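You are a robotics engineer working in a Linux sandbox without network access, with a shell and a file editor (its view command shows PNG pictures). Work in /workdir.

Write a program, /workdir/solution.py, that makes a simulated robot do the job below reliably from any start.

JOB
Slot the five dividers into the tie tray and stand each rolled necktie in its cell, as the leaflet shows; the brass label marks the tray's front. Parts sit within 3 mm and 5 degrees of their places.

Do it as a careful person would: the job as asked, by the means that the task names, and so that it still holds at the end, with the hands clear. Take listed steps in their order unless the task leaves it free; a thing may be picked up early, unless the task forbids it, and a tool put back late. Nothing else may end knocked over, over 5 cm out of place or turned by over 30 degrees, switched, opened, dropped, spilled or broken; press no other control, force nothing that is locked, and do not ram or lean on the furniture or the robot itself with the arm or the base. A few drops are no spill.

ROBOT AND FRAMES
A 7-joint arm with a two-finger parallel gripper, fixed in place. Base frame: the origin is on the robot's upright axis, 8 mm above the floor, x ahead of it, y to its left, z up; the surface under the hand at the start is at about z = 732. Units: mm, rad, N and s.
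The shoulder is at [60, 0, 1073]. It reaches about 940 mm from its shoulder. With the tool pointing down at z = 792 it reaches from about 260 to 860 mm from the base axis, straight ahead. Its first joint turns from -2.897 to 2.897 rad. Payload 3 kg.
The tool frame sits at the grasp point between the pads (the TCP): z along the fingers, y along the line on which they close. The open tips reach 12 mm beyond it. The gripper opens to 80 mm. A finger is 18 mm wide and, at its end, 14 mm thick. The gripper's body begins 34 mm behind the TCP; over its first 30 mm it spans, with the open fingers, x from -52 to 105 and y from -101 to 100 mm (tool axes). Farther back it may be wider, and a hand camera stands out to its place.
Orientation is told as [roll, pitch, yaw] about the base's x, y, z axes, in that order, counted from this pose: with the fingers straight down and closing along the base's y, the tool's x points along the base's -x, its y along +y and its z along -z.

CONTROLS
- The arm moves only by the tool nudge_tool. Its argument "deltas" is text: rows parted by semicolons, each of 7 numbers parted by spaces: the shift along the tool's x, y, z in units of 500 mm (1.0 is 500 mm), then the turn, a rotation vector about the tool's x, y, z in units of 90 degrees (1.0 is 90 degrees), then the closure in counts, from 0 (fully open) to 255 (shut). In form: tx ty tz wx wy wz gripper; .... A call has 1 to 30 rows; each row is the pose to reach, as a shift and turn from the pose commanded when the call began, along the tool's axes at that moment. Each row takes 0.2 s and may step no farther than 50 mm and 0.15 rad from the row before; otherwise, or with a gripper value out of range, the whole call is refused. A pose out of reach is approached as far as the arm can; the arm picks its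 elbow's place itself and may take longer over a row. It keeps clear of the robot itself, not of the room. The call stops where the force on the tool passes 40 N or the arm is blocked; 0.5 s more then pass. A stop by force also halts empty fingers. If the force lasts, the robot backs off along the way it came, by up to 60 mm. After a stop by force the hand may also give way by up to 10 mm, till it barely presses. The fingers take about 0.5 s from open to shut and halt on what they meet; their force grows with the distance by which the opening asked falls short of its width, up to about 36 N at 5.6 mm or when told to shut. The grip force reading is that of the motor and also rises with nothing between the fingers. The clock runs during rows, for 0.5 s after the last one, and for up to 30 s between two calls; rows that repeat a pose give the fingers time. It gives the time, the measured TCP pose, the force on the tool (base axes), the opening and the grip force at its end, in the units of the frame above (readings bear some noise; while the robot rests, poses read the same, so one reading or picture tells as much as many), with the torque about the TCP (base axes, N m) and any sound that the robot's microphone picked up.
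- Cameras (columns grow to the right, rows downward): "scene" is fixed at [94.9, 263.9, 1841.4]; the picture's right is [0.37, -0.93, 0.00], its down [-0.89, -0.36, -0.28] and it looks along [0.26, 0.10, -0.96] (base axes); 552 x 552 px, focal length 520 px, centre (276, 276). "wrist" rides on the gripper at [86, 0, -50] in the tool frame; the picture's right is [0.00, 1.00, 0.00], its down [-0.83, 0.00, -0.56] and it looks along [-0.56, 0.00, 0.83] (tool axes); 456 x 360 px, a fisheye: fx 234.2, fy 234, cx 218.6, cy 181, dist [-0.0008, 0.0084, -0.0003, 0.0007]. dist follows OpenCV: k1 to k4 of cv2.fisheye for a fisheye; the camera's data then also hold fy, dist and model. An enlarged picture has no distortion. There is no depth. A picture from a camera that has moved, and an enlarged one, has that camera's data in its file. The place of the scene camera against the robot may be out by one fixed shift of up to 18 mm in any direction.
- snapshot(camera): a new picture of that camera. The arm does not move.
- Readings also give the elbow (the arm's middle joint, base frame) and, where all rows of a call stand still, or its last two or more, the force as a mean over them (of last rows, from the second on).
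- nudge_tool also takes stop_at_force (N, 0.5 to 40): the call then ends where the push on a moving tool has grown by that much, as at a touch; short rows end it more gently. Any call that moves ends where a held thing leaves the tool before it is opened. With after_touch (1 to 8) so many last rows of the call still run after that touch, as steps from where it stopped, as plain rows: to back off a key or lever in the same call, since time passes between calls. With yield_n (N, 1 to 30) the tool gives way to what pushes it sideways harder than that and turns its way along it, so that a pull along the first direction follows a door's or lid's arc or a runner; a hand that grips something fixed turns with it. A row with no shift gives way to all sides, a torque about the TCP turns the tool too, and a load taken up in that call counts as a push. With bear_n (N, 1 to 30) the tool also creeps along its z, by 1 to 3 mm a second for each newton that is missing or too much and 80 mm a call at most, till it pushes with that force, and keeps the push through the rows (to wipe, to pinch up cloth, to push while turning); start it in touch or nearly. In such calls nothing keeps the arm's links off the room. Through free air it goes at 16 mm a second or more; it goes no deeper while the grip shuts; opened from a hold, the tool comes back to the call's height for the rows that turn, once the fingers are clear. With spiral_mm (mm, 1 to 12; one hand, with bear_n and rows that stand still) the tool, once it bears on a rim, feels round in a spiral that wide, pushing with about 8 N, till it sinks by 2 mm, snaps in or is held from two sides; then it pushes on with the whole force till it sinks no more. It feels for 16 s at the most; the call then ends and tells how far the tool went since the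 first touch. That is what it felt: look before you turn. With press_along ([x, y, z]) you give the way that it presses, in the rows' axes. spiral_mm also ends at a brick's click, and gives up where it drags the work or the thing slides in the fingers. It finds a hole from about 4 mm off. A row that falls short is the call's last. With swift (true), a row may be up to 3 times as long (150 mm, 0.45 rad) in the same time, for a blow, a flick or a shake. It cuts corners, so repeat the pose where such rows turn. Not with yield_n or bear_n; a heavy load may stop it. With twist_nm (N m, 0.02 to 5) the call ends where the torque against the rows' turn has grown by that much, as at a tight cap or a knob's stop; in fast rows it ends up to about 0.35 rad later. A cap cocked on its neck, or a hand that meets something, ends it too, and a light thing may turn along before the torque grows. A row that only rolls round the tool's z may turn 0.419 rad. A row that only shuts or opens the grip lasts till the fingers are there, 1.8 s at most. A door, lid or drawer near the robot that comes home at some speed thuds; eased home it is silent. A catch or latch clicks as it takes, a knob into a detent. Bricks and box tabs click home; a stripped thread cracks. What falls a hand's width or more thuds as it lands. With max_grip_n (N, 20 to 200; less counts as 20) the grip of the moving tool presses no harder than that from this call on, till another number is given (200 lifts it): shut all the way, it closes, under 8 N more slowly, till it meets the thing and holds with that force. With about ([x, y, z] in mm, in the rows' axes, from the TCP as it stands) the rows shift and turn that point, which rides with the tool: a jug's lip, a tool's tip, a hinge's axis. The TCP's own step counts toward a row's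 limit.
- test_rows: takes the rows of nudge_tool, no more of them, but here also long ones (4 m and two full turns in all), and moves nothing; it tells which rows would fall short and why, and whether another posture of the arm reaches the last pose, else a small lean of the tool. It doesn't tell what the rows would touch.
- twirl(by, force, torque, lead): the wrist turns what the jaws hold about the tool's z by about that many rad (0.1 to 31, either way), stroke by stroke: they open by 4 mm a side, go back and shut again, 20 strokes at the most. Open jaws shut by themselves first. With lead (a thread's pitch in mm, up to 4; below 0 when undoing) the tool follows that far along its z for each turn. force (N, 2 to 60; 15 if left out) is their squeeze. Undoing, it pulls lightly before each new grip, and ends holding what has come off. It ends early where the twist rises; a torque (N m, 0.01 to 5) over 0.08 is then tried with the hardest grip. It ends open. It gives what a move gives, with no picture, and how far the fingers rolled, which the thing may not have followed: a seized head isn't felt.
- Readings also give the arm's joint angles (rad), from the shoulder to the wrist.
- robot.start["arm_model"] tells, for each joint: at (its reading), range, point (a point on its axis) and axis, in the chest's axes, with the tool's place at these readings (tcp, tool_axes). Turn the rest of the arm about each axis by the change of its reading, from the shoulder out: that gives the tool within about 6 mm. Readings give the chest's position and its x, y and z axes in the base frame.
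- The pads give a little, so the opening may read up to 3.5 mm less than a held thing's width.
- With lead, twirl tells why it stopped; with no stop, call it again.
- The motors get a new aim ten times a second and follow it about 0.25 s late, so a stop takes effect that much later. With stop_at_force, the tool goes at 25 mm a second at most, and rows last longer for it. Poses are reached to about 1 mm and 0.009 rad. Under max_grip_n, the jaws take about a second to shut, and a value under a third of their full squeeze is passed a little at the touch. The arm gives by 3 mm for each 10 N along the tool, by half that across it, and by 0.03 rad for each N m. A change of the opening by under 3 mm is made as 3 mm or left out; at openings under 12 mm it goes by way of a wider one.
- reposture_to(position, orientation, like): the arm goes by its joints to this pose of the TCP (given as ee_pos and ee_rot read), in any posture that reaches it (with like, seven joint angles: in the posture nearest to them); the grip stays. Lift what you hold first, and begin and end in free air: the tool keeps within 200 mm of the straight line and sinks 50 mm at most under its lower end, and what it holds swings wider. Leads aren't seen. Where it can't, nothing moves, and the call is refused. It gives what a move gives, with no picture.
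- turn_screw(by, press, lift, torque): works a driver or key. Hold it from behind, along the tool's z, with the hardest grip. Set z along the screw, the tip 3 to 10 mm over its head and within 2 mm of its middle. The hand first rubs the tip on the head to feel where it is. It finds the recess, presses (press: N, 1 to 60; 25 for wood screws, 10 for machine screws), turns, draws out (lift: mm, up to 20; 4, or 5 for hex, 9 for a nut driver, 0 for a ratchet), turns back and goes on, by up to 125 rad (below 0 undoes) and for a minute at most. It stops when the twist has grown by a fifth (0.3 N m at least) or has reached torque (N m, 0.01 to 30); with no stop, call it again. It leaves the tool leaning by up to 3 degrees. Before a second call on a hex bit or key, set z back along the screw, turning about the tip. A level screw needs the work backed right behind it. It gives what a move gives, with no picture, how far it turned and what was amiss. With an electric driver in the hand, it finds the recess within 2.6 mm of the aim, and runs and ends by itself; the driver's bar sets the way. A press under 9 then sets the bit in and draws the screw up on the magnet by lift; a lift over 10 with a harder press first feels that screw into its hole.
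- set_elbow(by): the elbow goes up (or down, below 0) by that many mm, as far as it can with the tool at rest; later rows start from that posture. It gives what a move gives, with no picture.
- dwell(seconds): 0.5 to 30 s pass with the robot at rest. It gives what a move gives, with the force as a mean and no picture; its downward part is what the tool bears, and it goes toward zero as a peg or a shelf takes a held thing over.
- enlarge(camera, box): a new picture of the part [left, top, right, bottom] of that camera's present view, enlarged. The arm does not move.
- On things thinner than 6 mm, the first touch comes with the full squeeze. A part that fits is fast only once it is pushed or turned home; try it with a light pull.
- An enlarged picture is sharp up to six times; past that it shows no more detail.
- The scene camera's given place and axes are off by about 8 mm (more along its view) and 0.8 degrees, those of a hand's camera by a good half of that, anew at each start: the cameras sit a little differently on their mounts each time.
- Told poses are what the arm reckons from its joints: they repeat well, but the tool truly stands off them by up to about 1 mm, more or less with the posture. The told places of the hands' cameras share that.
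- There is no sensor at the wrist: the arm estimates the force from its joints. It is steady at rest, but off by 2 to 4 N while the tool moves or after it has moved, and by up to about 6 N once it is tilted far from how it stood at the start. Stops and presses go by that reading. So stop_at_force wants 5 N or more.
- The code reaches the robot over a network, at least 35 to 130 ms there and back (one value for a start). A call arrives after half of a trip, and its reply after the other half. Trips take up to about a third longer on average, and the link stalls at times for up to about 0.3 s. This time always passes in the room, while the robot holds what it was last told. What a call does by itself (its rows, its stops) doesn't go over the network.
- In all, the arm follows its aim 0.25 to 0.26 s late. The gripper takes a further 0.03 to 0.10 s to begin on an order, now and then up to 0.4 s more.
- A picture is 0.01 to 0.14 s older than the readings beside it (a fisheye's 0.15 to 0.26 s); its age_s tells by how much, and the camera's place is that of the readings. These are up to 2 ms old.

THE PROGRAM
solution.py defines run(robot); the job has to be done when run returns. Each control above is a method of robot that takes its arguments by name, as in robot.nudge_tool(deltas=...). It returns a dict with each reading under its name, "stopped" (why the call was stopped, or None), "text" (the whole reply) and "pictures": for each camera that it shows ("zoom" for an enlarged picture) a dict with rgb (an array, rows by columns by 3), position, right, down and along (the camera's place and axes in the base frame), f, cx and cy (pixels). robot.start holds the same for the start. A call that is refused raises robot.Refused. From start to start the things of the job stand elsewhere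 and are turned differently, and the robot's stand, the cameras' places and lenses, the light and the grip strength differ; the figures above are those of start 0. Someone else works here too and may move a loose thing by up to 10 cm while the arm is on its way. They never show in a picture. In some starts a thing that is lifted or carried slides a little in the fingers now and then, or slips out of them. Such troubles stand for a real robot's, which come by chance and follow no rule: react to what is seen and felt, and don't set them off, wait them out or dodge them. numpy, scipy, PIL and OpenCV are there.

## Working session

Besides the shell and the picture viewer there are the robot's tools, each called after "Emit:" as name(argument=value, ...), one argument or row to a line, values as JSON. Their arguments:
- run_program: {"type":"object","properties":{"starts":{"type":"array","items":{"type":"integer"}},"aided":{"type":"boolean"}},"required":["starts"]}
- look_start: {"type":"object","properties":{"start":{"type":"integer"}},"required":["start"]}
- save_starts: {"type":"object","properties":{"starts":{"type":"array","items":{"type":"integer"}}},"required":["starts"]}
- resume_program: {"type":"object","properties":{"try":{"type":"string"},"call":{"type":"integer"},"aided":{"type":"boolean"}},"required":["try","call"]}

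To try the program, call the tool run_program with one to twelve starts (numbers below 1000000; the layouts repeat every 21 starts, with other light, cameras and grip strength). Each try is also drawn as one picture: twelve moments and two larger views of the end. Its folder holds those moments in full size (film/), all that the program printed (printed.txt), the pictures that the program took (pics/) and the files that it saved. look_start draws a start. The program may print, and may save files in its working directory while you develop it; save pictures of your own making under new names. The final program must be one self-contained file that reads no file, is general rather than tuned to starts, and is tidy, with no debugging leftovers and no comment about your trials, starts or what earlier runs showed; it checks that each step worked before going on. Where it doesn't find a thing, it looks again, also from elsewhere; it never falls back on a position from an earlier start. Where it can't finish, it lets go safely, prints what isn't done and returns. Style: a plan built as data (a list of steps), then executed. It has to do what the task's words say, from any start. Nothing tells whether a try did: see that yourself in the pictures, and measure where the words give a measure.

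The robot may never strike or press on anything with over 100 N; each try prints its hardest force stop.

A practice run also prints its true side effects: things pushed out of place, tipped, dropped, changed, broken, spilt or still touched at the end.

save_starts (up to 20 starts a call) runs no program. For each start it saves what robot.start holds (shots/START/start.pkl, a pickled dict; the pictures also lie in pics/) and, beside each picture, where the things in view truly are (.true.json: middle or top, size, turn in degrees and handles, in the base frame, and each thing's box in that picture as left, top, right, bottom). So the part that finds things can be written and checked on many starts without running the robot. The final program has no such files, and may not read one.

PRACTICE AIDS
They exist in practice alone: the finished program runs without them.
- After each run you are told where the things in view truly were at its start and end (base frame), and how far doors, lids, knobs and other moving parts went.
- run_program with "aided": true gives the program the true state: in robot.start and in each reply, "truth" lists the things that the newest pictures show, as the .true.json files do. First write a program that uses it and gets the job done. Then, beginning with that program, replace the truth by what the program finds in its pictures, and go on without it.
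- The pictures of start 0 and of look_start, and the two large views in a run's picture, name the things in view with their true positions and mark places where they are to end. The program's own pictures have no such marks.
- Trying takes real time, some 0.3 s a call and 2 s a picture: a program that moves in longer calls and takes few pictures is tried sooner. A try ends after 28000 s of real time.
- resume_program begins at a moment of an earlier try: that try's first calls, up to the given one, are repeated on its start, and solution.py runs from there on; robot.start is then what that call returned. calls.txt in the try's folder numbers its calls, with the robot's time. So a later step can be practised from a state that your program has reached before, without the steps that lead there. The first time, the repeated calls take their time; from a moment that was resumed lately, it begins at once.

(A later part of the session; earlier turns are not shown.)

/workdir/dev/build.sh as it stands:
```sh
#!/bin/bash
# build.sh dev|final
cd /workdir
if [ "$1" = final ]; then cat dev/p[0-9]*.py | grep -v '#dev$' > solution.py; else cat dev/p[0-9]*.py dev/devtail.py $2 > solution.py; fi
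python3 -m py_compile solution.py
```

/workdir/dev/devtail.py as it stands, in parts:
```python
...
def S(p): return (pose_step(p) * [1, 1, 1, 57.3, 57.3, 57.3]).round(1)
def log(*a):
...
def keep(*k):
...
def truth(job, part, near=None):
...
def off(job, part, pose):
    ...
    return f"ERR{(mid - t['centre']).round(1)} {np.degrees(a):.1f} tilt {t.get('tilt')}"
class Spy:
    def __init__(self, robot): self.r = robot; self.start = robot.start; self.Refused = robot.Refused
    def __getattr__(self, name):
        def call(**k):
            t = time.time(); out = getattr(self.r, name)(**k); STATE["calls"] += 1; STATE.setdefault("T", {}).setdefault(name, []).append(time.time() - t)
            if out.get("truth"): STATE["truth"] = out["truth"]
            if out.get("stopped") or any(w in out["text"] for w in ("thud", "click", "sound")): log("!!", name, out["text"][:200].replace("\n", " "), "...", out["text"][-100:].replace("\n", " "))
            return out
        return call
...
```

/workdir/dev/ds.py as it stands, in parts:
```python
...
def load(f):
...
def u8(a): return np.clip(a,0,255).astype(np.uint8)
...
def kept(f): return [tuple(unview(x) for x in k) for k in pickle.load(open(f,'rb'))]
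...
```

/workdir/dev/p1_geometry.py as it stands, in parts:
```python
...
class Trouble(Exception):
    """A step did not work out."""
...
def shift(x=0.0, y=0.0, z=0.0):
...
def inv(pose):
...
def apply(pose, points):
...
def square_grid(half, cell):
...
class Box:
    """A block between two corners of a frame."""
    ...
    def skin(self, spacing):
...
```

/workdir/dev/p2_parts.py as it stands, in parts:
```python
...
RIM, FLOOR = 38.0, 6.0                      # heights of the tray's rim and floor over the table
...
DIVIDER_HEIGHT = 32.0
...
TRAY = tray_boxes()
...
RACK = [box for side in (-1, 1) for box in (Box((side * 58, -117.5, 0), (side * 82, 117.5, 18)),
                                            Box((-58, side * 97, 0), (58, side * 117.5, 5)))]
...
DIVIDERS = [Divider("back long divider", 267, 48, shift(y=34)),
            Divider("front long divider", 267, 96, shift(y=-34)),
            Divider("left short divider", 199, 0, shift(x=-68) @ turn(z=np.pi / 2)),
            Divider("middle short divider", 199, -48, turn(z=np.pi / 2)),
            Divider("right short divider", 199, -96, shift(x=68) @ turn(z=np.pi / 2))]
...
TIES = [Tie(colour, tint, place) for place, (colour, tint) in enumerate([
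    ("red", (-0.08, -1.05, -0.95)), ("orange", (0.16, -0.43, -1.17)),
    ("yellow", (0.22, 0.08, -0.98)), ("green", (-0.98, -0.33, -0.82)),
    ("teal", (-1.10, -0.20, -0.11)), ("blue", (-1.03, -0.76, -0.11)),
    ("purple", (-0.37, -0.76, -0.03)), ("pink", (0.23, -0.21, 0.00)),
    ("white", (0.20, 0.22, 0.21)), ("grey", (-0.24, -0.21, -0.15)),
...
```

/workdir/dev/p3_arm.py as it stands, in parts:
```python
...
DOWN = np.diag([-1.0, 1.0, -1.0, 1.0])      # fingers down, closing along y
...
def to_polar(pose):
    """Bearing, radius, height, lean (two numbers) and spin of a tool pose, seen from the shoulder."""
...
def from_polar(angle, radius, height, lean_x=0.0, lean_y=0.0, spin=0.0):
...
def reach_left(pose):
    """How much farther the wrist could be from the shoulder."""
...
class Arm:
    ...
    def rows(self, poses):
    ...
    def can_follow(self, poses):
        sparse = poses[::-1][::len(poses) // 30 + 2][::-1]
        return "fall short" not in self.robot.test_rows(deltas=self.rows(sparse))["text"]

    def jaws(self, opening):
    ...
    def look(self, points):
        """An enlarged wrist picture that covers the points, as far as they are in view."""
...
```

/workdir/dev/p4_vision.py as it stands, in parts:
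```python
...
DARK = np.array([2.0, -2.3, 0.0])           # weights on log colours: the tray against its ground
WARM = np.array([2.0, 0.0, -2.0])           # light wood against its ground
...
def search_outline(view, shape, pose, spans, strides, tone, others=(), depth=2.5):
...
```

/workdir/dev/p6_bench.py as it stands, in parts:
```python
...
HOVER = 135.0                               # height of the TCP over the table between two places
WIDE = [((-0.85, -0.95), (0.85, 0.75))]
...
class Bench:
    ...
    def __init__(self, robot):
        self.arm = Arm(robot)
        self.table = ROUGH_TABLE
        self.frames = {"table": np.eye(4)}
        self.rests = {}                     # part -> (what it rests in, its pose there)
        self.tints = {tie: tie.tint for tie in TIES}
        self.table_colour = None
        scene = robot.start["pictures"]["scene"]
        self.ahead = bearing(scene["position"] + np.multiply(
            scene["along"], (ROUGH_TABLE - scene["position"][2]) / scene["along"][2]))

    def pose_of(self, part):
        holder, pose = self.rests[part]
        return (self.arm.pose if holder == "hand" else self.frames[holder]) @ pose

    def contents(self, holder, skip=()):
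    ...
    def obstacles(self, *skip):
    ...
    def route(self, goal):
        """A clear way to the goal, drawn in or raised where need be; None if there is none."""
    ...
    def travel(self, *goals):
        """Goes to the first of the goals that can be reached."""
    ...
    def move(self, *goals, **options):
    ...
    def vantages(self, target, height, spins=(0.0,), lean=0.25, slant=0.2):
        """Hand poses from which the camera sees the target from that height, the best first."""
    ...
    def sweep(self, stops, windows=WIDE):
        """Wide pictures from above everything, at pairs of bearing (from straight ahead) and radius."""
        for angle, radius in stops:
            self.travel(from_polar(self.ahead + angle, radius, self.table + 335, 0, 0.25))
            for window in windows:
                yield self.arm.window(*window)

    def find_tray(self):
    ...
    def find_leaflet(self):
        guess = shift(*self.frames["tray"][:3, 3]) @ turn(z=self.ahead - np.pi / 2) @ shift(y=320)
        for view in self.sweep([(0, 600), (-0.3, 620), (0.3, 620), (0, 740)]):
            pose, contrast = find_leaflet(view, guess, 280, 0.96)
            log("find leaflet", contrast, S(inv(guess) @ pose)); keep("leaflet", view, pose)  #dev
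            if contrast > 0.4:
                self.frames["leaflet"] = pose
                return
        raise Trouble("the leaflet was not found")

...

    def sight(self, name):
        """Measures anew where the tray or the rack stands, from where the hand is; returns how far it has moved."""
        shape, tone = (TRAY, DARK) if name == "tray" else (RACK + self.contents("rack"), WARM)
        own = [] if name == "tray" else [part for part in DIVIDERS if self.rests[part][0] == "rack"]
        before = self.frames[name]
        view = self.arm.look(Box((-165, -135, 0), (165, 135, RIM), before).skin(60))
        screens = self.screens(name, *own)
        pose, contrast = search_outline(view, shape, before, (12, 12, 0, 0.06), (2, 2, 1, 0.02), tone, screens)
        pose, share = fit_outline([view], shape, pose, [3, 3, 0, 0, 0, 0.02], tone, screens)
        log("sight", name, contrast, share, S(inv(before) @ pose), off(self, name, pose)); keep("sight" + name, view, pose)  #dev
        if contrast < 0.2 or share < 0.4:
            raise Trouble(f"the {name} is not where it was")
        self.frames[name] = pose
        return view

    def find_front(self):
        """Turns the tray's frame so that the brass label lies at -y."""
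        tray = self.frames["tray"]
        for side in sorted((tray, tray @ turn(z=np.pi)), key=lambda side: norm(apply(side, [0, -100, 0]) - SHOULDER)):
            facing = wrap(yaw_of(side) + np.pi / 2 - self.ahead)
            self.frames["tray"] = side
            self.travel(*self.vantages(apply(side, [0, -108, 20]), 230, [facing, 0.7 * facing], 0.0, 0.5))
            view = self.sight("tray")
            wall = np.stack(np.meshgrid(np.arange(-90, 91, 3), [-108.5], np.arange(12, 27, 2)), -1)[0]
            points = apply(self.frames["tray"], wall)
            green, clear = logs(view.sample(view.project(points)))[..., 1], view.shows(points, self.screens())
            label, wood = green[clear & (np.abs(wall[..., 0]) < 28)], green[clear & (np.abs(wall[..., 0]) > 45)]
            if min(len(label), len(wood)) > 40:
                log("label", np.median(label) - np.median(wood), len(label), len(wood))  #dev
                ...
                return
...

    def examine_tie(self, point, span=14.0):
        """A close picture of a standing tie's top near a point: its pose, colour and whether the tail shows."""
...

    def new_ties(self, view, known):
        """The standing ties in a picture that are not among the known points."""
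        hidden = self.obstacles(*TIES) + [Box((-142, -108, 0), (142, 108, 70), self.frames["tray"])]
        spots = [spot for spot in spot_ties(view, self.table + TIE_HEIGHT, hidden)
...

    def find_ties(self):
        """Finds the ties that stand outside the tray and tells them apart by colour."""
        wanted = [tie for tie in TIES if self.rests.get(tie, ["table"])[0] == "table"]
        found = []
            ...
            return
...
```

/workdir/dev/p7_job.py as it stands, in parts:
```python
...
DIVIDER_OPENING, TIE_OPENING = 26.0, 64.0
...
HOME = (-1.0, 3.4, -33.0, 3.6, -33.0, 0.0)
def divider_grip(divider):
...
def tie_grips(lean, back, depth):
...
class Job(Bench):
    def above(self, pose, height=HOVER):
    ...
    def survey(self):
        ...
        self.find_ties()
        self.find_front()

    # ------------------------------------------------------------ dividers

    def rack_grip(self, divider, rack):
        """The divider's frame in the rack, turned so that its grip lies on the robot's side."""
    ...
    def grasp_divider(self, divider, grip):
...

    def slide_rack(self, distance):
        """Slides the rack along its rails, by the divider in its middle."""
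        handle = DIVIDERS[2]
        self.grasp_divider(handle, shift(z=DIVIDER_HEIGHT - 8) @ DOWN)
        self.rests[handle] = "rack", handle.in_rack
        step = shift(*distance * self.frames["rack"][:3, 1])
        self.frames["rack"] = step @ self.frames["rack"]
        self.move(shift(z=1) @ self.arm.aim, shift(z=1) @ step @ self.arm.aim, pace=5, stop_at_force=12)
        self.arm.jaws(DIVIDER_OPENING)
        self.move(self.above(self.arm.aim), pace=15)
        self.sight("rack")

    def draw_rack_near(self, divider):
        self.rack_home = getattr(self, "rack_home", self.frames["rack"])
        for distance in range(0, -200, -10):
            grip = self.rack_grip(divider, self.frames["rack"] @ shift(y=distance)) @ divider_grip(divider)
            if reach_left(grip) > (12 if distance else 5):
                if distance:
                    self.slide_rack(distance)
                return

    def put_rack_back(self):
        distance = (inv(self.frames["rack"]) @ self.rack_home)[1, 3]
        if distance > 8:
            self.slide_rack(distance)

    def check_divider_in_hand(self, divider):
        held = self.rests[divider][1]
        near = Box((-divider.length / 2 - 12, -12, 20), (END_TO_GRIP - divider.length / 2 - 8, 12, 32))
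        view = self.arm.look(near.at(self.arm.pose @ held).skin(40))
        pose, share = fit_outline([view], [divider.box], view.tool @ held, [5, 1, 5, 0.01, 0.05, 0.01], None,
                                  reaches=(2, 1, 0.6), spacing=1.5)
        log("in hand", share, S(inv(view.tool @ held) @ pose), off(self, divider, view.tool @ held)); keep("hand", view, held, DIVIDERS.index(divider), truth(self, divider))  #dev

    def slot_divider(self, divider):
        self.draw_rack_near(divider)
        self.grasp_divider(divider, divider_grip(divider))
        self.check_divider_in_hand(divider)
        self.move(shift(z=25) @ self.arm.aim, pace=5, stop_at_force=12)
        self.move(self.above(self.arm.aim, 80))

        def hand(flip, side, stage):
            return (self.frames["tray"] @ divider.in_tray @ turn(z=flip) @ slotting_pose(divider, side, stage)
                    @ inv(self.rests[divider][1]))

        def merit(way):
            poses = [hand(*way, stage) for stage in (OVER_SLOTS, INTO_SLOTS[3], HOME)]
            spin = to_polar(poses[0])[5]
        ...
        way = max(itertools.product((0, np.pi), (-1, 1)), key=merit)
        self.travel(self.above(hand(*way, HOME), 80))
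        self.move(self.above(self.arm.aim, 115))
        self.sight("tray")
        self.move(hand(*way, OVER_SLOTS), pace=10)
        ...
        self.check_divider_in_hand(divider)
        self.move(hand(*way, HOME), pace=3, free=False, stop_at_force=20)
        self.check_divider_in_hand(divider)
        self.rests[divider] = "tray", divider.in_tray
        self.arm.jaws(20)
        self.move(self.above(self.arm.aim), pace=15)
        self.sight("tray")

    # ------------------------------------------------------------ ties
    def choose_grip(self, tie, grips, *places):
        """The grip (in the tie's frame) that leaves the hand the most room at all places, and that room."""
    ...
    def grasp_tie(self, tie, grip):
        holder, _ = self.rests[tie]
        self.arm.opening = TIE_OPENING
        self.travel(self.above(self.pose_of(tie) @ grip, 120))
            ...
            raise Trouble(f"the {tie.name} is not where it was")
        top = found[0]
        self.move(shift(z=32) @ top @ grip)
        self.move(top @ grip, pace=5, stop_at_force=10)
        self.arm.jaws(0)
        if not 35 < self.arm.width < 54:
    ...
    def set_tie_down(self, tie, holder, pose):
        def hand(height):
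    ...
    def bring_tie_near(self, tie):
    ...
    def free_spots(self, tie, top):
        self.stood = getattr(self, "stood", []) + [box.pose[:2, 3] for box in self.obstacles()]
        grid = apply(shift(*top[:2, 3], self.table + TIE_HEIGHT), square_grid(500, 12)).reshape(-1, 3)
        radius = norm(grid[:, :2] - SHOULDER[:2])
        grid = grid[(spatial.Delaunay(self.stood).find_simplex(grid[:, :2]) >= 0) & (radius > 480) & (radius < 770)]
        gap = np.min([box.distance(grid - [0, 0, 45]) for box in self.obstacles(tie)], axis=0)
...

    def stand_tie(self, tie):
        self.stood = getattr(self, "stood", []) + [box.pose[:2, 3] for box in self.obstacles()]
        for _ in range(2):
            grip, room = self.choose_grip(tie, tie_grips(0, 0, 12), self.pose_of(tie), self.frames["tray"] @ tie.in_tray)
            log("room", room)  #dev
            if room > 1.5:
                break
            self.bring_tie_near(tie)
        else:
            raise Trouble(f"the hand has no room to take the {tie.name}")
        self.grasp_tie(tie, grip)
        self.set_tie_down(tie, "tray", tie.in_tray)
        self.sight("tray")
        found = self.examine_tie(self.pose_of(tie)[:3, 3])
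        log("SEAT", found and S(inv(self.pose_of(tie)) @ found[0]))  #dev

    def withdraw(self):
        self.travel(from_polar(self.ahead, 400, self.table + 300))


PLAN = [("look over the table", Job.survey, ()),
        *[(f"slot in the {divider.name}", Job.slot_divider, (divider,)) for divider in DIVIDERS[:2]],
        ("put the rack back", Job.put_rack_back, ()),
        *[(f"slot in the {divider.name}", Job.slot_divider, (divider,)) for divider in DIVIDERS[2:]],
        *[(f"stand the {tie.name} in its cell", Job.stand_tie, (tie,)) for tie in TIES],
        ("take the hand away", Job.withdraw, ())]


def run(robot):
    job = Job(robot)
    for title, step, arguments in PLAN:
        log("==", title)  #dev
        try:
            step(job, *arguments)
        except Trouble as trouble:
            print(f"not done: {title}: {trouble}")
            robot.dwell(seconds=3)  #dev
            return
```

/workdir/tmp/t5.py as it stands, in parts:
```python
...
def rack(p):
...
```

```bash
cd /workdir; ls runs | tail -30; ls runs/017_start2; tail -30 runs/017_start2/log.txt | cut -c1-220; tail -5 runs/017_start4/calls.txt | cut -c1-400
```

```text
009_start109
009_start110
009_start111
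009_start112
009_start113
009_start114
009_start115
009_start127
010_start116
010_start117
010_start118
010_start119
010_start120
010_start121
010_start122
010_start123
010_start124
010_start125
014_start0
014_start2
015_start0
016_start0
017_start1
017_start2
017_start3
017_start4
017_start5
017_start6
017_start7
017_start8
calls.txt
data.pkl
film
film.png
log.txt
pics
printed.txt
solution.py
[113] sight rack 0.72 0.81 [-0.4  1.3  0.   0.  -0.   0.4] -
[113] divider in rack 0.73 ERR[ 0.1 -1.1 -0.7] 0.2 tilt 0
[117] in hand 1.0 [ 1.7  0.1  3.2 -0.3 -3.8  0.2] ERR[-0.  -0.3 -1.6] 0.2 tilt 0
[123] sight tray 0.65 0.82 [ 0.3  0.7 -0.   0.  -0.  -0. ] ERR[ 0.7 -0.6 -0.7] -0.1 tilt 0
[125] in hand 1.0 [-0.3  0.  -3.5 -0.3  0.6  0.2] ERR[ 0.   0.  -1.6] -0.1 tilt 18
[128] in hand 1.0 [-0.2 -0.1  1.   0.2 -0.1  0.1] ERR[ 0.7 -1.1 -0.7] -0.1 tilt 0
[130] in hand 1.0 [ 1.8 -0.1  4.3 -0.4 -4.   0.2] ERR[ 0.6 -0.  -1.6] -0.1 tilt 0
[133] sight tray 0.63 0.81 [ 2.1 -1.9  0.   0.  -0.   0.3] ERR[-0.1 -1.4 -0.7] 0.2 tilt 0
[133] == slot in the middle short divider
[136] sight rack 0.74 0.8 [-0.2  0.3  0.  -0.  -0.   0.1] -
[136] divider in rack 0.98 ERR[ 0.8 -0.2 -0.7] 0.4 tilt 0
[140] in hand 0.99 [-0.3  0.3 -2.5 -0.4  0.8  0.4] ERR[-0.1 -1.  -1.7] 0.5 tilt 0
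[146] sight tray 0.64 0.86 [-0.3 -0.2 -0.  -0.  -0.  -0. ] ERR[-0.5 -1.4 -0.7] 0.1 tilt 0
[148] in hand 1.0 [-0.1  0.1 -2.4 -0.3  0.5  0.2] ERR[-0.4 -0.  -1.3] 0.2 tilt 17
[151] in hand 1.0 [-0.   0.2 -3.6 -0.5  0.4  0.3] ERR[-0.4 -1.2 -1.3] 0.0 tilt 0
[153] in hand 1.0 [ 1.9 -0.1  4.  -0.4 -3.5  0.1] ERR[ 0.4 -1.2 -0.7] 0.0 tilt 0
[156] sight tray 0.61 0.81 [ 2.5 -2.2 -0.  -0.  -0.   0.2] ERR[-0.2 -1.7 -0.7] 0.4 tilt 0
[156] == slot in the right short divider
[159] sight rack 0.74 0.66 [ 0.1  1.2 -0.   0.   0.   0.1] -
[159] divider in rack 1.0 ERR[ 0.3 -0.1 -0.7] 0.3 tilt 0
[163] in hand 1.0 [ 2.   0.2  3.7 -0.4 -4.9  0.3] ERR[ 0.2 -0.5 -1.8] 0.3 tilt 0
[169] sight tray 0.61 0.85 [-0.7 -0.8 -0.  -0.  -0.   0. ] ERR[-1.3 -1.8 -0.7] 0.4 tilt 0
[171] in hand 1.0 [-0.5  0.2 -3.8 -0.4  0.4  0.3] ERR[ 0.4 -0.3 -1.1] 0.0 tilt 17
[174] in hand 1.0 [-0.3  0.2 -4.2 -0.5  0.   0.3] ERR[-0.2 -0.6 -1.7] 0.5 tilt 1
[176] in hand 1.0 [ 1.7 -0.2  3.4 -0.4 -4.1  0. ] ERR[-0.2  0.1 -1.8] 0.5 tilt 0
[179] sight tray 0.58 0.84 [-0.9 -2.6  0.  -0.  -0.   0.2] ERR[-0.7 -2.  -0.7] 0.6 tilt 0
[179] == stand the red tie in its cell
[179] room 4.0
[182]   no tie at [633.37 356.13 802.33] 0.2
[183] real 212.47 cpu 10.2 {'test_rows': (25, 4), 'nudge_tool': (85, 159), 'enlarge': (72, 36), 'dwell': (1, 1)}
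235 326.0 s test_rows
236 326.1 s test_rows
237 326.2 s test_rows
238 326.3 s test_rows
239 329.9 s dwell
```

View /workdir/start0/pics/000_scene.png

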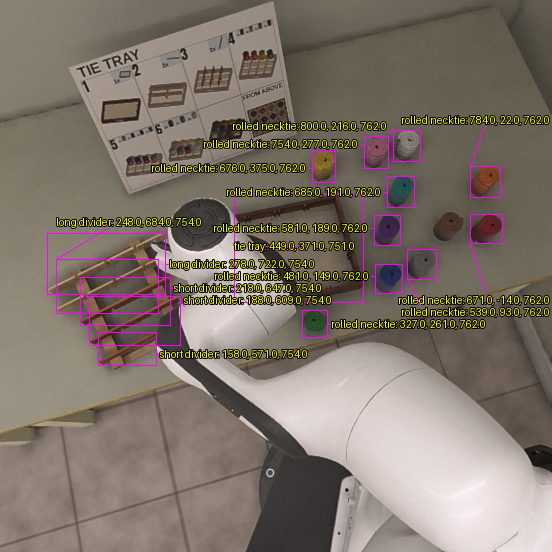

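```bash
cd /workdir; grep -v "tie\|TINT" runs/017_start8/log.txt | cut -c1-200; tail -4 runs/017_start8/calls.txt; tail -8 runs/017_start4/log.txt | cut -c1-200; tail -12 runs/017_start3/log.txt | cut -c1-200; python3 -c "
import pickle,pprint
d=pickle.load(open('shots/200/start.pkl','rb')); pprint.pprint(d['arm_model'],width=200,compact=True); print(d.keys())"
```

```text
[0] == look over the table
[3] find tray 0.91 [607.4 291.5 735.7   0.   -0.  -89.9]
[6] find leaflet 0.44 [ 57.2   4.3   0.    0.    0.  -43. ]
[24] calibrate 0.67 [ 5.9  0.4  2.7 -0.   0.5  0.2] ERR[-0.   1.  -0.7] -0.1 tilt 0
[27] find leaflet 0.44 [ 55.8   5.7   0.    0.    0.  -43. ]
[30] find rack 0.59 0.9 [550.6 637.4 733.3   0.   -0.  -82.3]
[73] sight tray 0.65 0.92 [ 0.1  0.8  0.   0.  -0.   0. ] ERR[ 0.8  0.9 -0.7] -0.1 tilt 0
[73] label 0.91 152 240
[73] == slot in the back long divider
[74] real 50.46 cpu 8.45 {'test_rows': (16, 3), 'nudge_tool': (16, 18), 'enlarge': (41, 18), 'dwell': (1, 1)}
71 64.0 s test_rows
72 66.6 s nudge_tool
73 66.6 s enlarge
74 70.3 s dwell
[223] sight tray 0.64 0.94 [-0.4 -0.3  0.  -0.   0.  -0.1] ERR[-0.6  1.4 -1.5] -0.2 tilt 0
[224]   tie 0.81 1.0 True ERR[-1.2  0.6 -1.5] -1.1 tilt 0
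[224] SEAT [ 0.1  0.5 -0.  -0.  -0.   0. ]
[224] == stand the green tie in its cell
[224] room 4.0
[227]   tie 0.72 1.0 True ERR[-0.1  1.2 -1.5] 0.3 tilt 0
[231] tie in hand 49.6 0.53 0.82 True [ 0.2  0.2 -0.7  0.8  0.2  0.4] ERR[ 0.3  0.3 -1.2] 0.2 tilt 1 ERR[-0.3  0.2 -2. ] 0.6 tilt 1
[239] real 261.6 cpu 10.46 {'test_rows': (36, 8), 'nudge_tool': (118, 198), 'enlarge': (84, 42), 'dwell': (1, 2)}
[268] SEAT [ 0.4 -0.1 -0.  -0.   0.   0.9]
[268] == stand the teal tie in its cell
[268] room -inf
[268] style (0, 0, 12) -inf
[268] style (0.2, 0, 12) -inf
[268] style (0.4, 0, 12) 30.0
[271]   tie 0.8 1.0 True ERR[ 0.5 -1.   0.4] 0.3 tilt 0
[275] tie in hand 49.4 0.52 0.98 True [ 0.1 -0.  -0.9 -0.5 -0.   2.5] ERR[ 0.4 -0.7  1. ] 0.3 tilt 0 ERR[ 0.2 -0.6  0.1] 2.8 tilt 0
[279] tie in hand 49.4 0.56 0.97 True [ 0.1 -0.  -0.9 -0.7  0.4  2.1] ERR[ 0.4 -0.2  0.6] -0.6 tilt 0 ERR[ 0.2  0.2 -0.3] 1.5 tilt 0
[282] tie in hand 49.4 0.53 0.98 True [ 0.   0.  -0.8 -0.4  0.1  2.1] ERR[ 0.2 -0.   0.7] -0.6 tilt 0 ERR[ 0.1  0.1 -0.1] 1.6 tilt 0
[284] room 4.0
[291] real 315.07 cpu 12.87 {'test_rows': (43, 10), 'nudge_tool': (145, 237), 'enlarge': (102, 53), 'dwell': (1, 1)}
{'at': [0.52552, -0.09477, 0.0014, 2.41676, 0.0, 0.81961, 0.52691],
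 'axis': [[0.0, 0.0, 1.0], [-0.5017, 0.865, 0.0], [-0.0819, -0.0475, 0.9955], [-0.5029, 0.8644, -0.0001], [0.6318, 0.3675, -0.6825], [-0.5029, 0.8644, -0.0002], [0.0001, -0.0001, -1.0]],
 'point': [[60.0, 0.0, 0.0], [60.0, 0.0, 0.0], [34.1, -15.0, 314.6], [105.1, 26.3, 322.4], [396.4, 195.7, 120.6], [396.4, 195.7, 120.6], [472.5, 240.0, 13.6]],
 'range': [[-2.86234, 2.86234], [-1.72788, 1.72788], [-2.86234, 2.86234], [0.10472, 3.03687], [-2.86234, 2.86234], [-0.57596, 3.12414], [-3.64774, 2.07694]],
 'slides': [False, False, False, False, False, False, False],
 'tcp': [472.5, 239.9, -86.4],
 'tool_axes': [[-1.0, -0.0001, -0.0001], [-0.0001, 1.0, -0.0001], [0.0001, -0.0001, -1.0]]}
dict_keys(['stopped', 'text', 'clock', 'ee_pos', 'ee_rot', 'ft_force', 'torque', 'gripper_width', 'gripper_force', 'joint angles', 'elbow', 'chest position', 'chest axes', 'pictures', 'arm_model'])
```

```bash
cd /workdir; cat dev/mont.py; cat > tmp/v1.py <<'E'
exec(open('dev/ds.py').read())
K=[k for k in kept('runs/017_start2/data.pkl') if k[0]=='hand']
ims=[cv2.resize(u8(K[i][1].rgb),(300,300)) for i in (0,1,2,3,4,5,6,7,8,9,10,11)]
cv2.imwrite('tmp/a.png',np.vstack([np.hstack(ims[i:i+4]) for i in (0,4,8)])[...,::-1])
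print([ (round(k[1].f),k[1].rgb.shape) for k in K[:3]])
E
python3 tmp/v1.py
```

```text
import sys
from PIL import Image, ImageDraw
def mont(files,out,cols=3,size=552):
    rows=(len(files)+cols-1)//cols
    im=Image.new('RGB',(size*cols,size*rows))
    for j,p in enumerate(files):
        a=Image.open(p) if isinstance(p,str) else Image.fromarray(p)
        k=size/max(a.size); a=a.convert('RGB').resize((int(a.size[0]*k),int(a.size[1]*k)),Image.LANCZOS)
        if isinstance(p,str): ImageDraw.Draw(a).text((2,2),p[-32:],fill=(255,255,0))
        im.paste(a,((j%cols)*size,(j//cols)*size))
    im.save(out)
if __name__=='__main__':
    mont(sys.argv[3:],'/workdir/tmp/a.png',int(sys.argv[1]),int(sys.argv[2]))
[(337, (456, 456, 3)), (337, (456, 456, 3)), (337, (456, 456, 3))]
```

View /workdir/tmp/a.png

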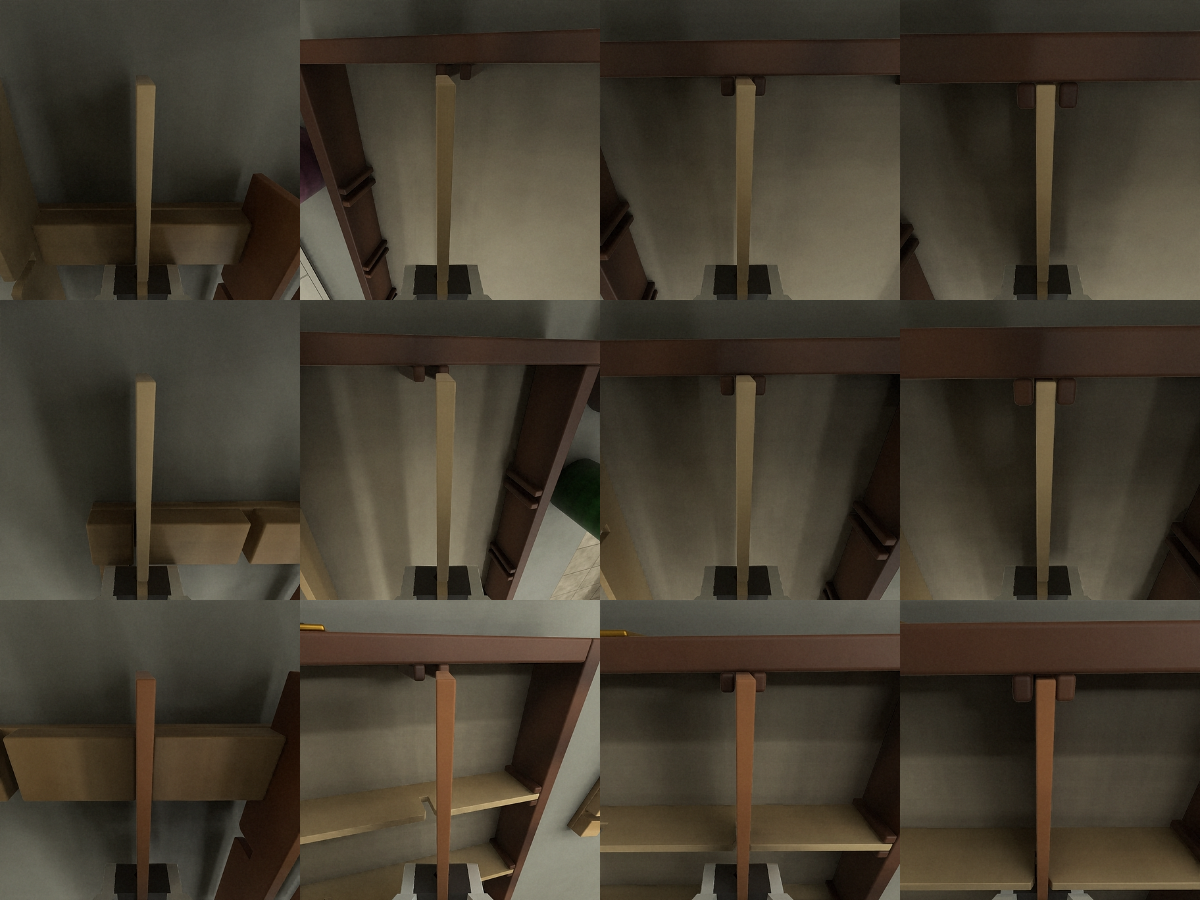

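```bash
cd /workdir
python3 - <<'E'
import re
p='dev/p6_bench.py'; s=open(p).read()
s=s.replace('''        self.table_colour = None
        scene''','''        self.table_colour = None
        self.drawn = 0.0                    # how far the rack has been drawn toward the robot
        self.known_table = None             # the area within which things have stood
        scene''')
s=s.replace('''    def pose_of(self, part):''','''    def holder(self, part):
        return self.rests.get(part, [None])[0]

    @property
    def held(self):
        return next((part for part in self.rests if self.holder(part) == "hand"), None)

    def pose_of(self, part):''')
s=s.replace('''            self.travel(from_polar(self.ahead + angle, radius, self.table + 335, 0, 0.25))
            for window in windows:
                yield self.arm.window(*window)
''','''            stop = from_polar(self.ahead + angle, radius, self.table + 335, 0, 0.25)
            if self.route(stop):
                self.travel(stop)
                for window in windows:
                    yield self.arm.window(*window)
''')
s=s.replace("if contrast > 0.4:\n                self.frames[\"leaflet\"]","if contrast > 0.28:\n                self.frames[\"leaflet\"]")
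s=s.replace('''    def sight(self, name):
        """Measures anew where the tray or the rack stands, from where the hand is; returns how far it has moved."""
        shape, tone = (TRAY, DARK) if name == "tray" else (RACK + self.contents("rack"), WARM)
        own = [] if name == "tray" else [part for part in DIVIDERS if self.rests[part][0] == "rack"]
        before = self.frames[name]
        view = self.arm.look(Box((-165, -135, 0), (165, 135, RIM), before).skin(60))
        screens = self.screens(name, *own)
        pose, contrast = search_outline(view, shape, before, (12, 12, 0, 0.06), (2, 2, 1, 0.02), tone, screens)
''','''    def sight(self, name, span=0):
        """Measures anew where the tray or the rack stands, from where the hand is."""
        shape, tone = (TRAY, DARK) if name == "tray" else (RACK + self.contents("rack"), WARM)
        own = [] if name == "tray" else [part for part in DIVIDERS if self.holder(part) == "rack"]
        pose = self.frames[name]
        before = pose  #dev
        view = self.arm.look(Box((-165 - span, -135 - span, 0), (165 + span, 135 + span, RIM), pose).skin(60))
        screens = self.screens(name, *own)
        if span:
            pose, _ = search_outline(view, shape, pose, (span, span, 0, 0.7), (5, 5, 1, 0.05), tone, screens, 3.5)
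        pose, contrast = search_outline(view, shape, pose, (12, 12, 0, 0.06), (2, 2, 1, 0.02), tone, screens)
''')
s=s.replace('''    def find_front(self):''','''    def find_again(self, name):
        """Looks from higher up, all round the place where the tray or the rack stood."""
        for height, spin in ((330, 0), (380, 1.0), (380, -1.0)):
            try:
                self.travel(*self.vantages(self.frames[name][:3, 3], height, [spin], 0.45, 0.1))
                self.sight(name, 125)
                return self.sight(name)
            except Trouble:
                continue
        raise Trouble(f"the {name} was not found again")

    def find_front(self):''')
s=s.replace('''hidden = self.obstacles(*TIES) + [Box''','''hidden = self.screens(*self.ties_on("table")) + [Box''')
s=s.replace('''    def new_ties(self''','''    def ties_on(self, *holders):
        return [tie for tie in TIES if self.holder(tie) in holders]

    def new_ties(self''')
s=s.replace('''[tie for tie in TIES if self.rests.get(tie, ["table"])[0] == "table"]''','''self.ties_on("table", None)''')
open(p,'w').write(s)

p='dev/p3_arm.py'; s=open(p).read()
s=s.replace('''        return "fall short" not in self.robot.test_rows(deltas=self.rows(sparse))["text"]
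''','''        text = self.robot.test_rows(deltas=self.rows(sparse))["text"]
        if "fall short" in text: log("TEST", self.reading["joint angles"], to_polar(poses[0]), to_polar(poses[-1]), len(sparse), text[:600])  #dev
        return "fall short" not in text
''')
open(p,'w').write(s)

p='dev/p7_job.py'; s=open(p).read()
s=s.replace('''        self.find_front()

''','''        self.find_front()
        self.known_table = spatial.Delaunay([box.pose[:2, 3] for box in self.obstacles()])

''',1)
a=s.index('    def slide_rack'); b=s.index('    def check_divider_in_hand')
s=s[:a]+'''    def slide_rack(self, distance):
        """Draws the rack along its rails, by the foremost divider."""
        handle = DIVIDERS[-1]
        self.grasp_divider(handle, shift(z=DIVIDER_HEIGHT - 8) @ DOWN)
        self.rests[handle] = "rack", handle.in_rack
        before = self.frames["rack"]
        step = shift(*-distance * before[:3, 1])
        self.frames["rack"] = step @ before
        self.drawn += distance
        self.move(shift(z=1) @ self.arm.aim, shift(z=1) @ step @ self.arm.aim, pace=5, stop_at_force=12)
        self.arm.jaws(DIVIDER_OPENING)
        self.move(self.above(self.arm.aim), pace=15)
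        self.sight("rack")

    def draw_rack_near(self, divider):
        for distance in range(0, 200, 10):
            grip = self.rack_grip(divider, self.frames["rack"] @ shift(y=-distance)) @ divider_grip(divider)
            if reach_left(grip) > (12 if distance else 5):
                if distance:
                    self.slide_rack(distance)
                return

    def put_rack_back(self):
        if self.drawn:
            self.slide_rack(-self.drawn)

'''+s[b:]
a=s.index('    def check_divider_in_hand'); b=s.index('        def hand(flip')
s=s[:a]+'''    def check_divider_in_hand(self, divider):
        held = self.rests[divider][1]
        views = [self.arm.look(apply(self.arm.pose @ held @ shift(x - divider.length / 2, 0, 32), square_grid(h, h))) for x, h in ((2, 10), (60, 7))]
        t = truth(self, divider)  #dev
        log("in hand", self.arm.width, off(self, divider, views[0].tool @ held), t and apply(inv(views[0].tool @ held), t["centre"]) - [0, 0, 16]); keep("hand", *views, held, DIVIDERS.index(divider), t)  #dev

    def slot_divider(self, divider):
        if self.holder(divider) is None:
            raise Trouble("lost")
        if self.holder(divider) == "rack":
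            self.draw_rack_near(divider)
            self.grasp_divider(divider, divider_grip(divider))
            self.check_divider_in_hand(divider)
            self.move(shift(z=25) @ self.arm.aim, pace=5, stop_at_force=12)
            self.move(self.above(self.arm.aim, 100))
        if self.holder(divider) == "hand":
            self.insert_divider(divider)
        self.sight("tray")

    def insert_divider(self, divider):
'''+s[b:]
s=s.replace('''        self.travel(self.above(hand(*way, HOME), 80))
        self.move(self.above(self.arm.aim, 115))
''','''        self.travel(self.above(hand(*way, HOME), 115))
''')
s=s.replace('''        self.check_divider_in_hand(divider)
        self.move(hand(*way, HOME), pace=3''','''        self.move(hand(*way, HOME), pace=3''')
s=s.replace('''        self.arm.jaws(20)
        self.move(self.above(self.arm.aim), pace=15)
        self.sight("tray")
''','''        self.arm.jaws(20)
        self.move(self.above(self.arm.aim), pace=15)
''')
s=s.replace('''        holder, _ = self.rests[tie]
''','')
s=s.replace('''        top = found[0]
        self.move(shift(z=32)''','''        top = found[0]
        if self.new_ties(self.arm.window(*WIDE[0]), [top[:3, 3]] + [self.pose_of(other)[:3, 3] for other in self.ties_on("table")]):
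            raise Trouble("a tie has been moved")
        self.move(shift(z=32)''')
s=s.replace('''        self.stood = getattr(self, "stood", []) + [box.pose[:2, 3] for box in self.obstacles()]
''','')
s=s.replace("spatial.Delaunay(self.stood)","self.known_table")
a=s.index('    def stand_tie')
s=s[:a]+'''    def stand_tie(self, tie):
        if self.holder(tie) is None:
            raise Trouble("lost")
        for _ in range(2):
            if self.holder(tie) == "table":
                grip, room = self.choose_grip(tie, tie_grips(0, 0, 12), self.pose_of(tie), self.frames["tray"] @ tie.in_tray)
                log("room", room)  #dev
                if room > 1.5:
                    self.grasp_tie(tie, grip)
                else:
                    self.bring_tie_near(tie)
        if self.holder(tie) == "table":
            raise Trouble(f"the hand has no room to take the {tie.name}")
        if self.holder(tie) == "hand":
            self.set_tie_down(tie, "tray", tie.in_tray)
        self.sight("tray")
        found = self.examine_tie(self.pose_of(tie)[:3, 3])
        log("SEAT", found and S(inv(self.pose_of(tie)) @ found[0]))  #dev

    def withdraw(self):
        self.travel(from_polar(self.ahead, 400, self.table + 300))

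    def regroup(self):
        """Gets the hand clear after a mishap and looks over the table again."""
        if self.held and self.arm.width < 1.5:
            log("LOST", self.held.name, S(self.arm.pose)); self.lost = self.held  #dev
            del self.rests[self.held]
        if not self.held:
            self.arm.jaws(min(self.arm.width + 12, TIE_OPENING))
        if self.arm.aim[2, 3] < self.table + HOVER - 5:
            self.move(self.above(self.arm.aim), pace=5, stop_at_force=15)
        if getattr(self, "lost", None): study_loss(self)  #dev
        if self.known_table:
            self.find_again("tray")
            if self.contents("rack"):
                self.find_again("rack")
            self.find_ties()


PLAN = [("look over the table", Job.survey, ()),
        *[(f"slot in the {divider.name}", Job.slot_divider, (divider,)) for divider in DIVIDERS[:-1]],
        ("put the rack back", Job.put_rack_back, ()),
        (f"slot in the {DIVIDERS[-1].name}", Job.slot_divider, (DIVIDERS[-1],)),
        *[(f"stand the {tie.name} in its cell", Job.stand_tie, (tie,)) for tie in TIES],
        ("take the hand away", Job.withdraw, ())]
ATTEMPTS = 3


def run(robot):
    job = Job(robot)
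    for title, step, arguments in PLAN:
        log("==", title)  #dev
        for attempt in range(ATTEMPTS):
            try:
                if attempt:
                    job.regroup()
                step(job, *arguments)
                break
            except Trouble as trouble:
                print(f"{title}: {trouble}"[:140])
                log("TROUBLE", trouble)  #dev
                if str(trouble) == "lost": return  #dev
        else:
            print(f"not done: {title}")
            return
    print("done")
'''
open(p,'w').write(s)
p='dev/devtail.py'; s=open(p).read()
s=s.replace('''class Spy:''','''def save_state(job):
    names = lambda d: {k.name: v for k, v in d.items()}
    d = {k: v for k, v in job.__dict__.items() if k not in ("arm", "rests", "tints", "lost")}
    arm = {k: v for k, v in job.arm.__dict__.items() if k not in ("robot",)}
    arm["lens"] = dict(arm["lens"], rgb=np.zeros_like(arm["lens"]["rgb"])); arm["reading"] = {k: v for k, v in arm["reading"].items() if k not in ("pictures", "truth")}
    pickle.dump((d, arm, names(job.rests), names(job.tints)), open(f"state{STATE['calls']}.pkl", "wb"))
def study_loss(job):
    part, job.lost = job.lost, None
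    point = job.above(job.arm.aim, 20)[:3, 3]
    job.arm.robot.dwell(seconds=3); save_state(job)
    for spin in (0, 1.3, -1.2, 2.6):
        try: job.travel(*job.vantages(point, 300, [spin, .7 * spin], 0.1, 0.4))
        except Trouble: continue
        view = job.arm.window(*WIDE[0]); keep("loss", view, part.name, STATE["truth"])
class Spy:''')
open(p,'w').write(s)
E
dev/build.sh dev
```

```text
(no output)
```

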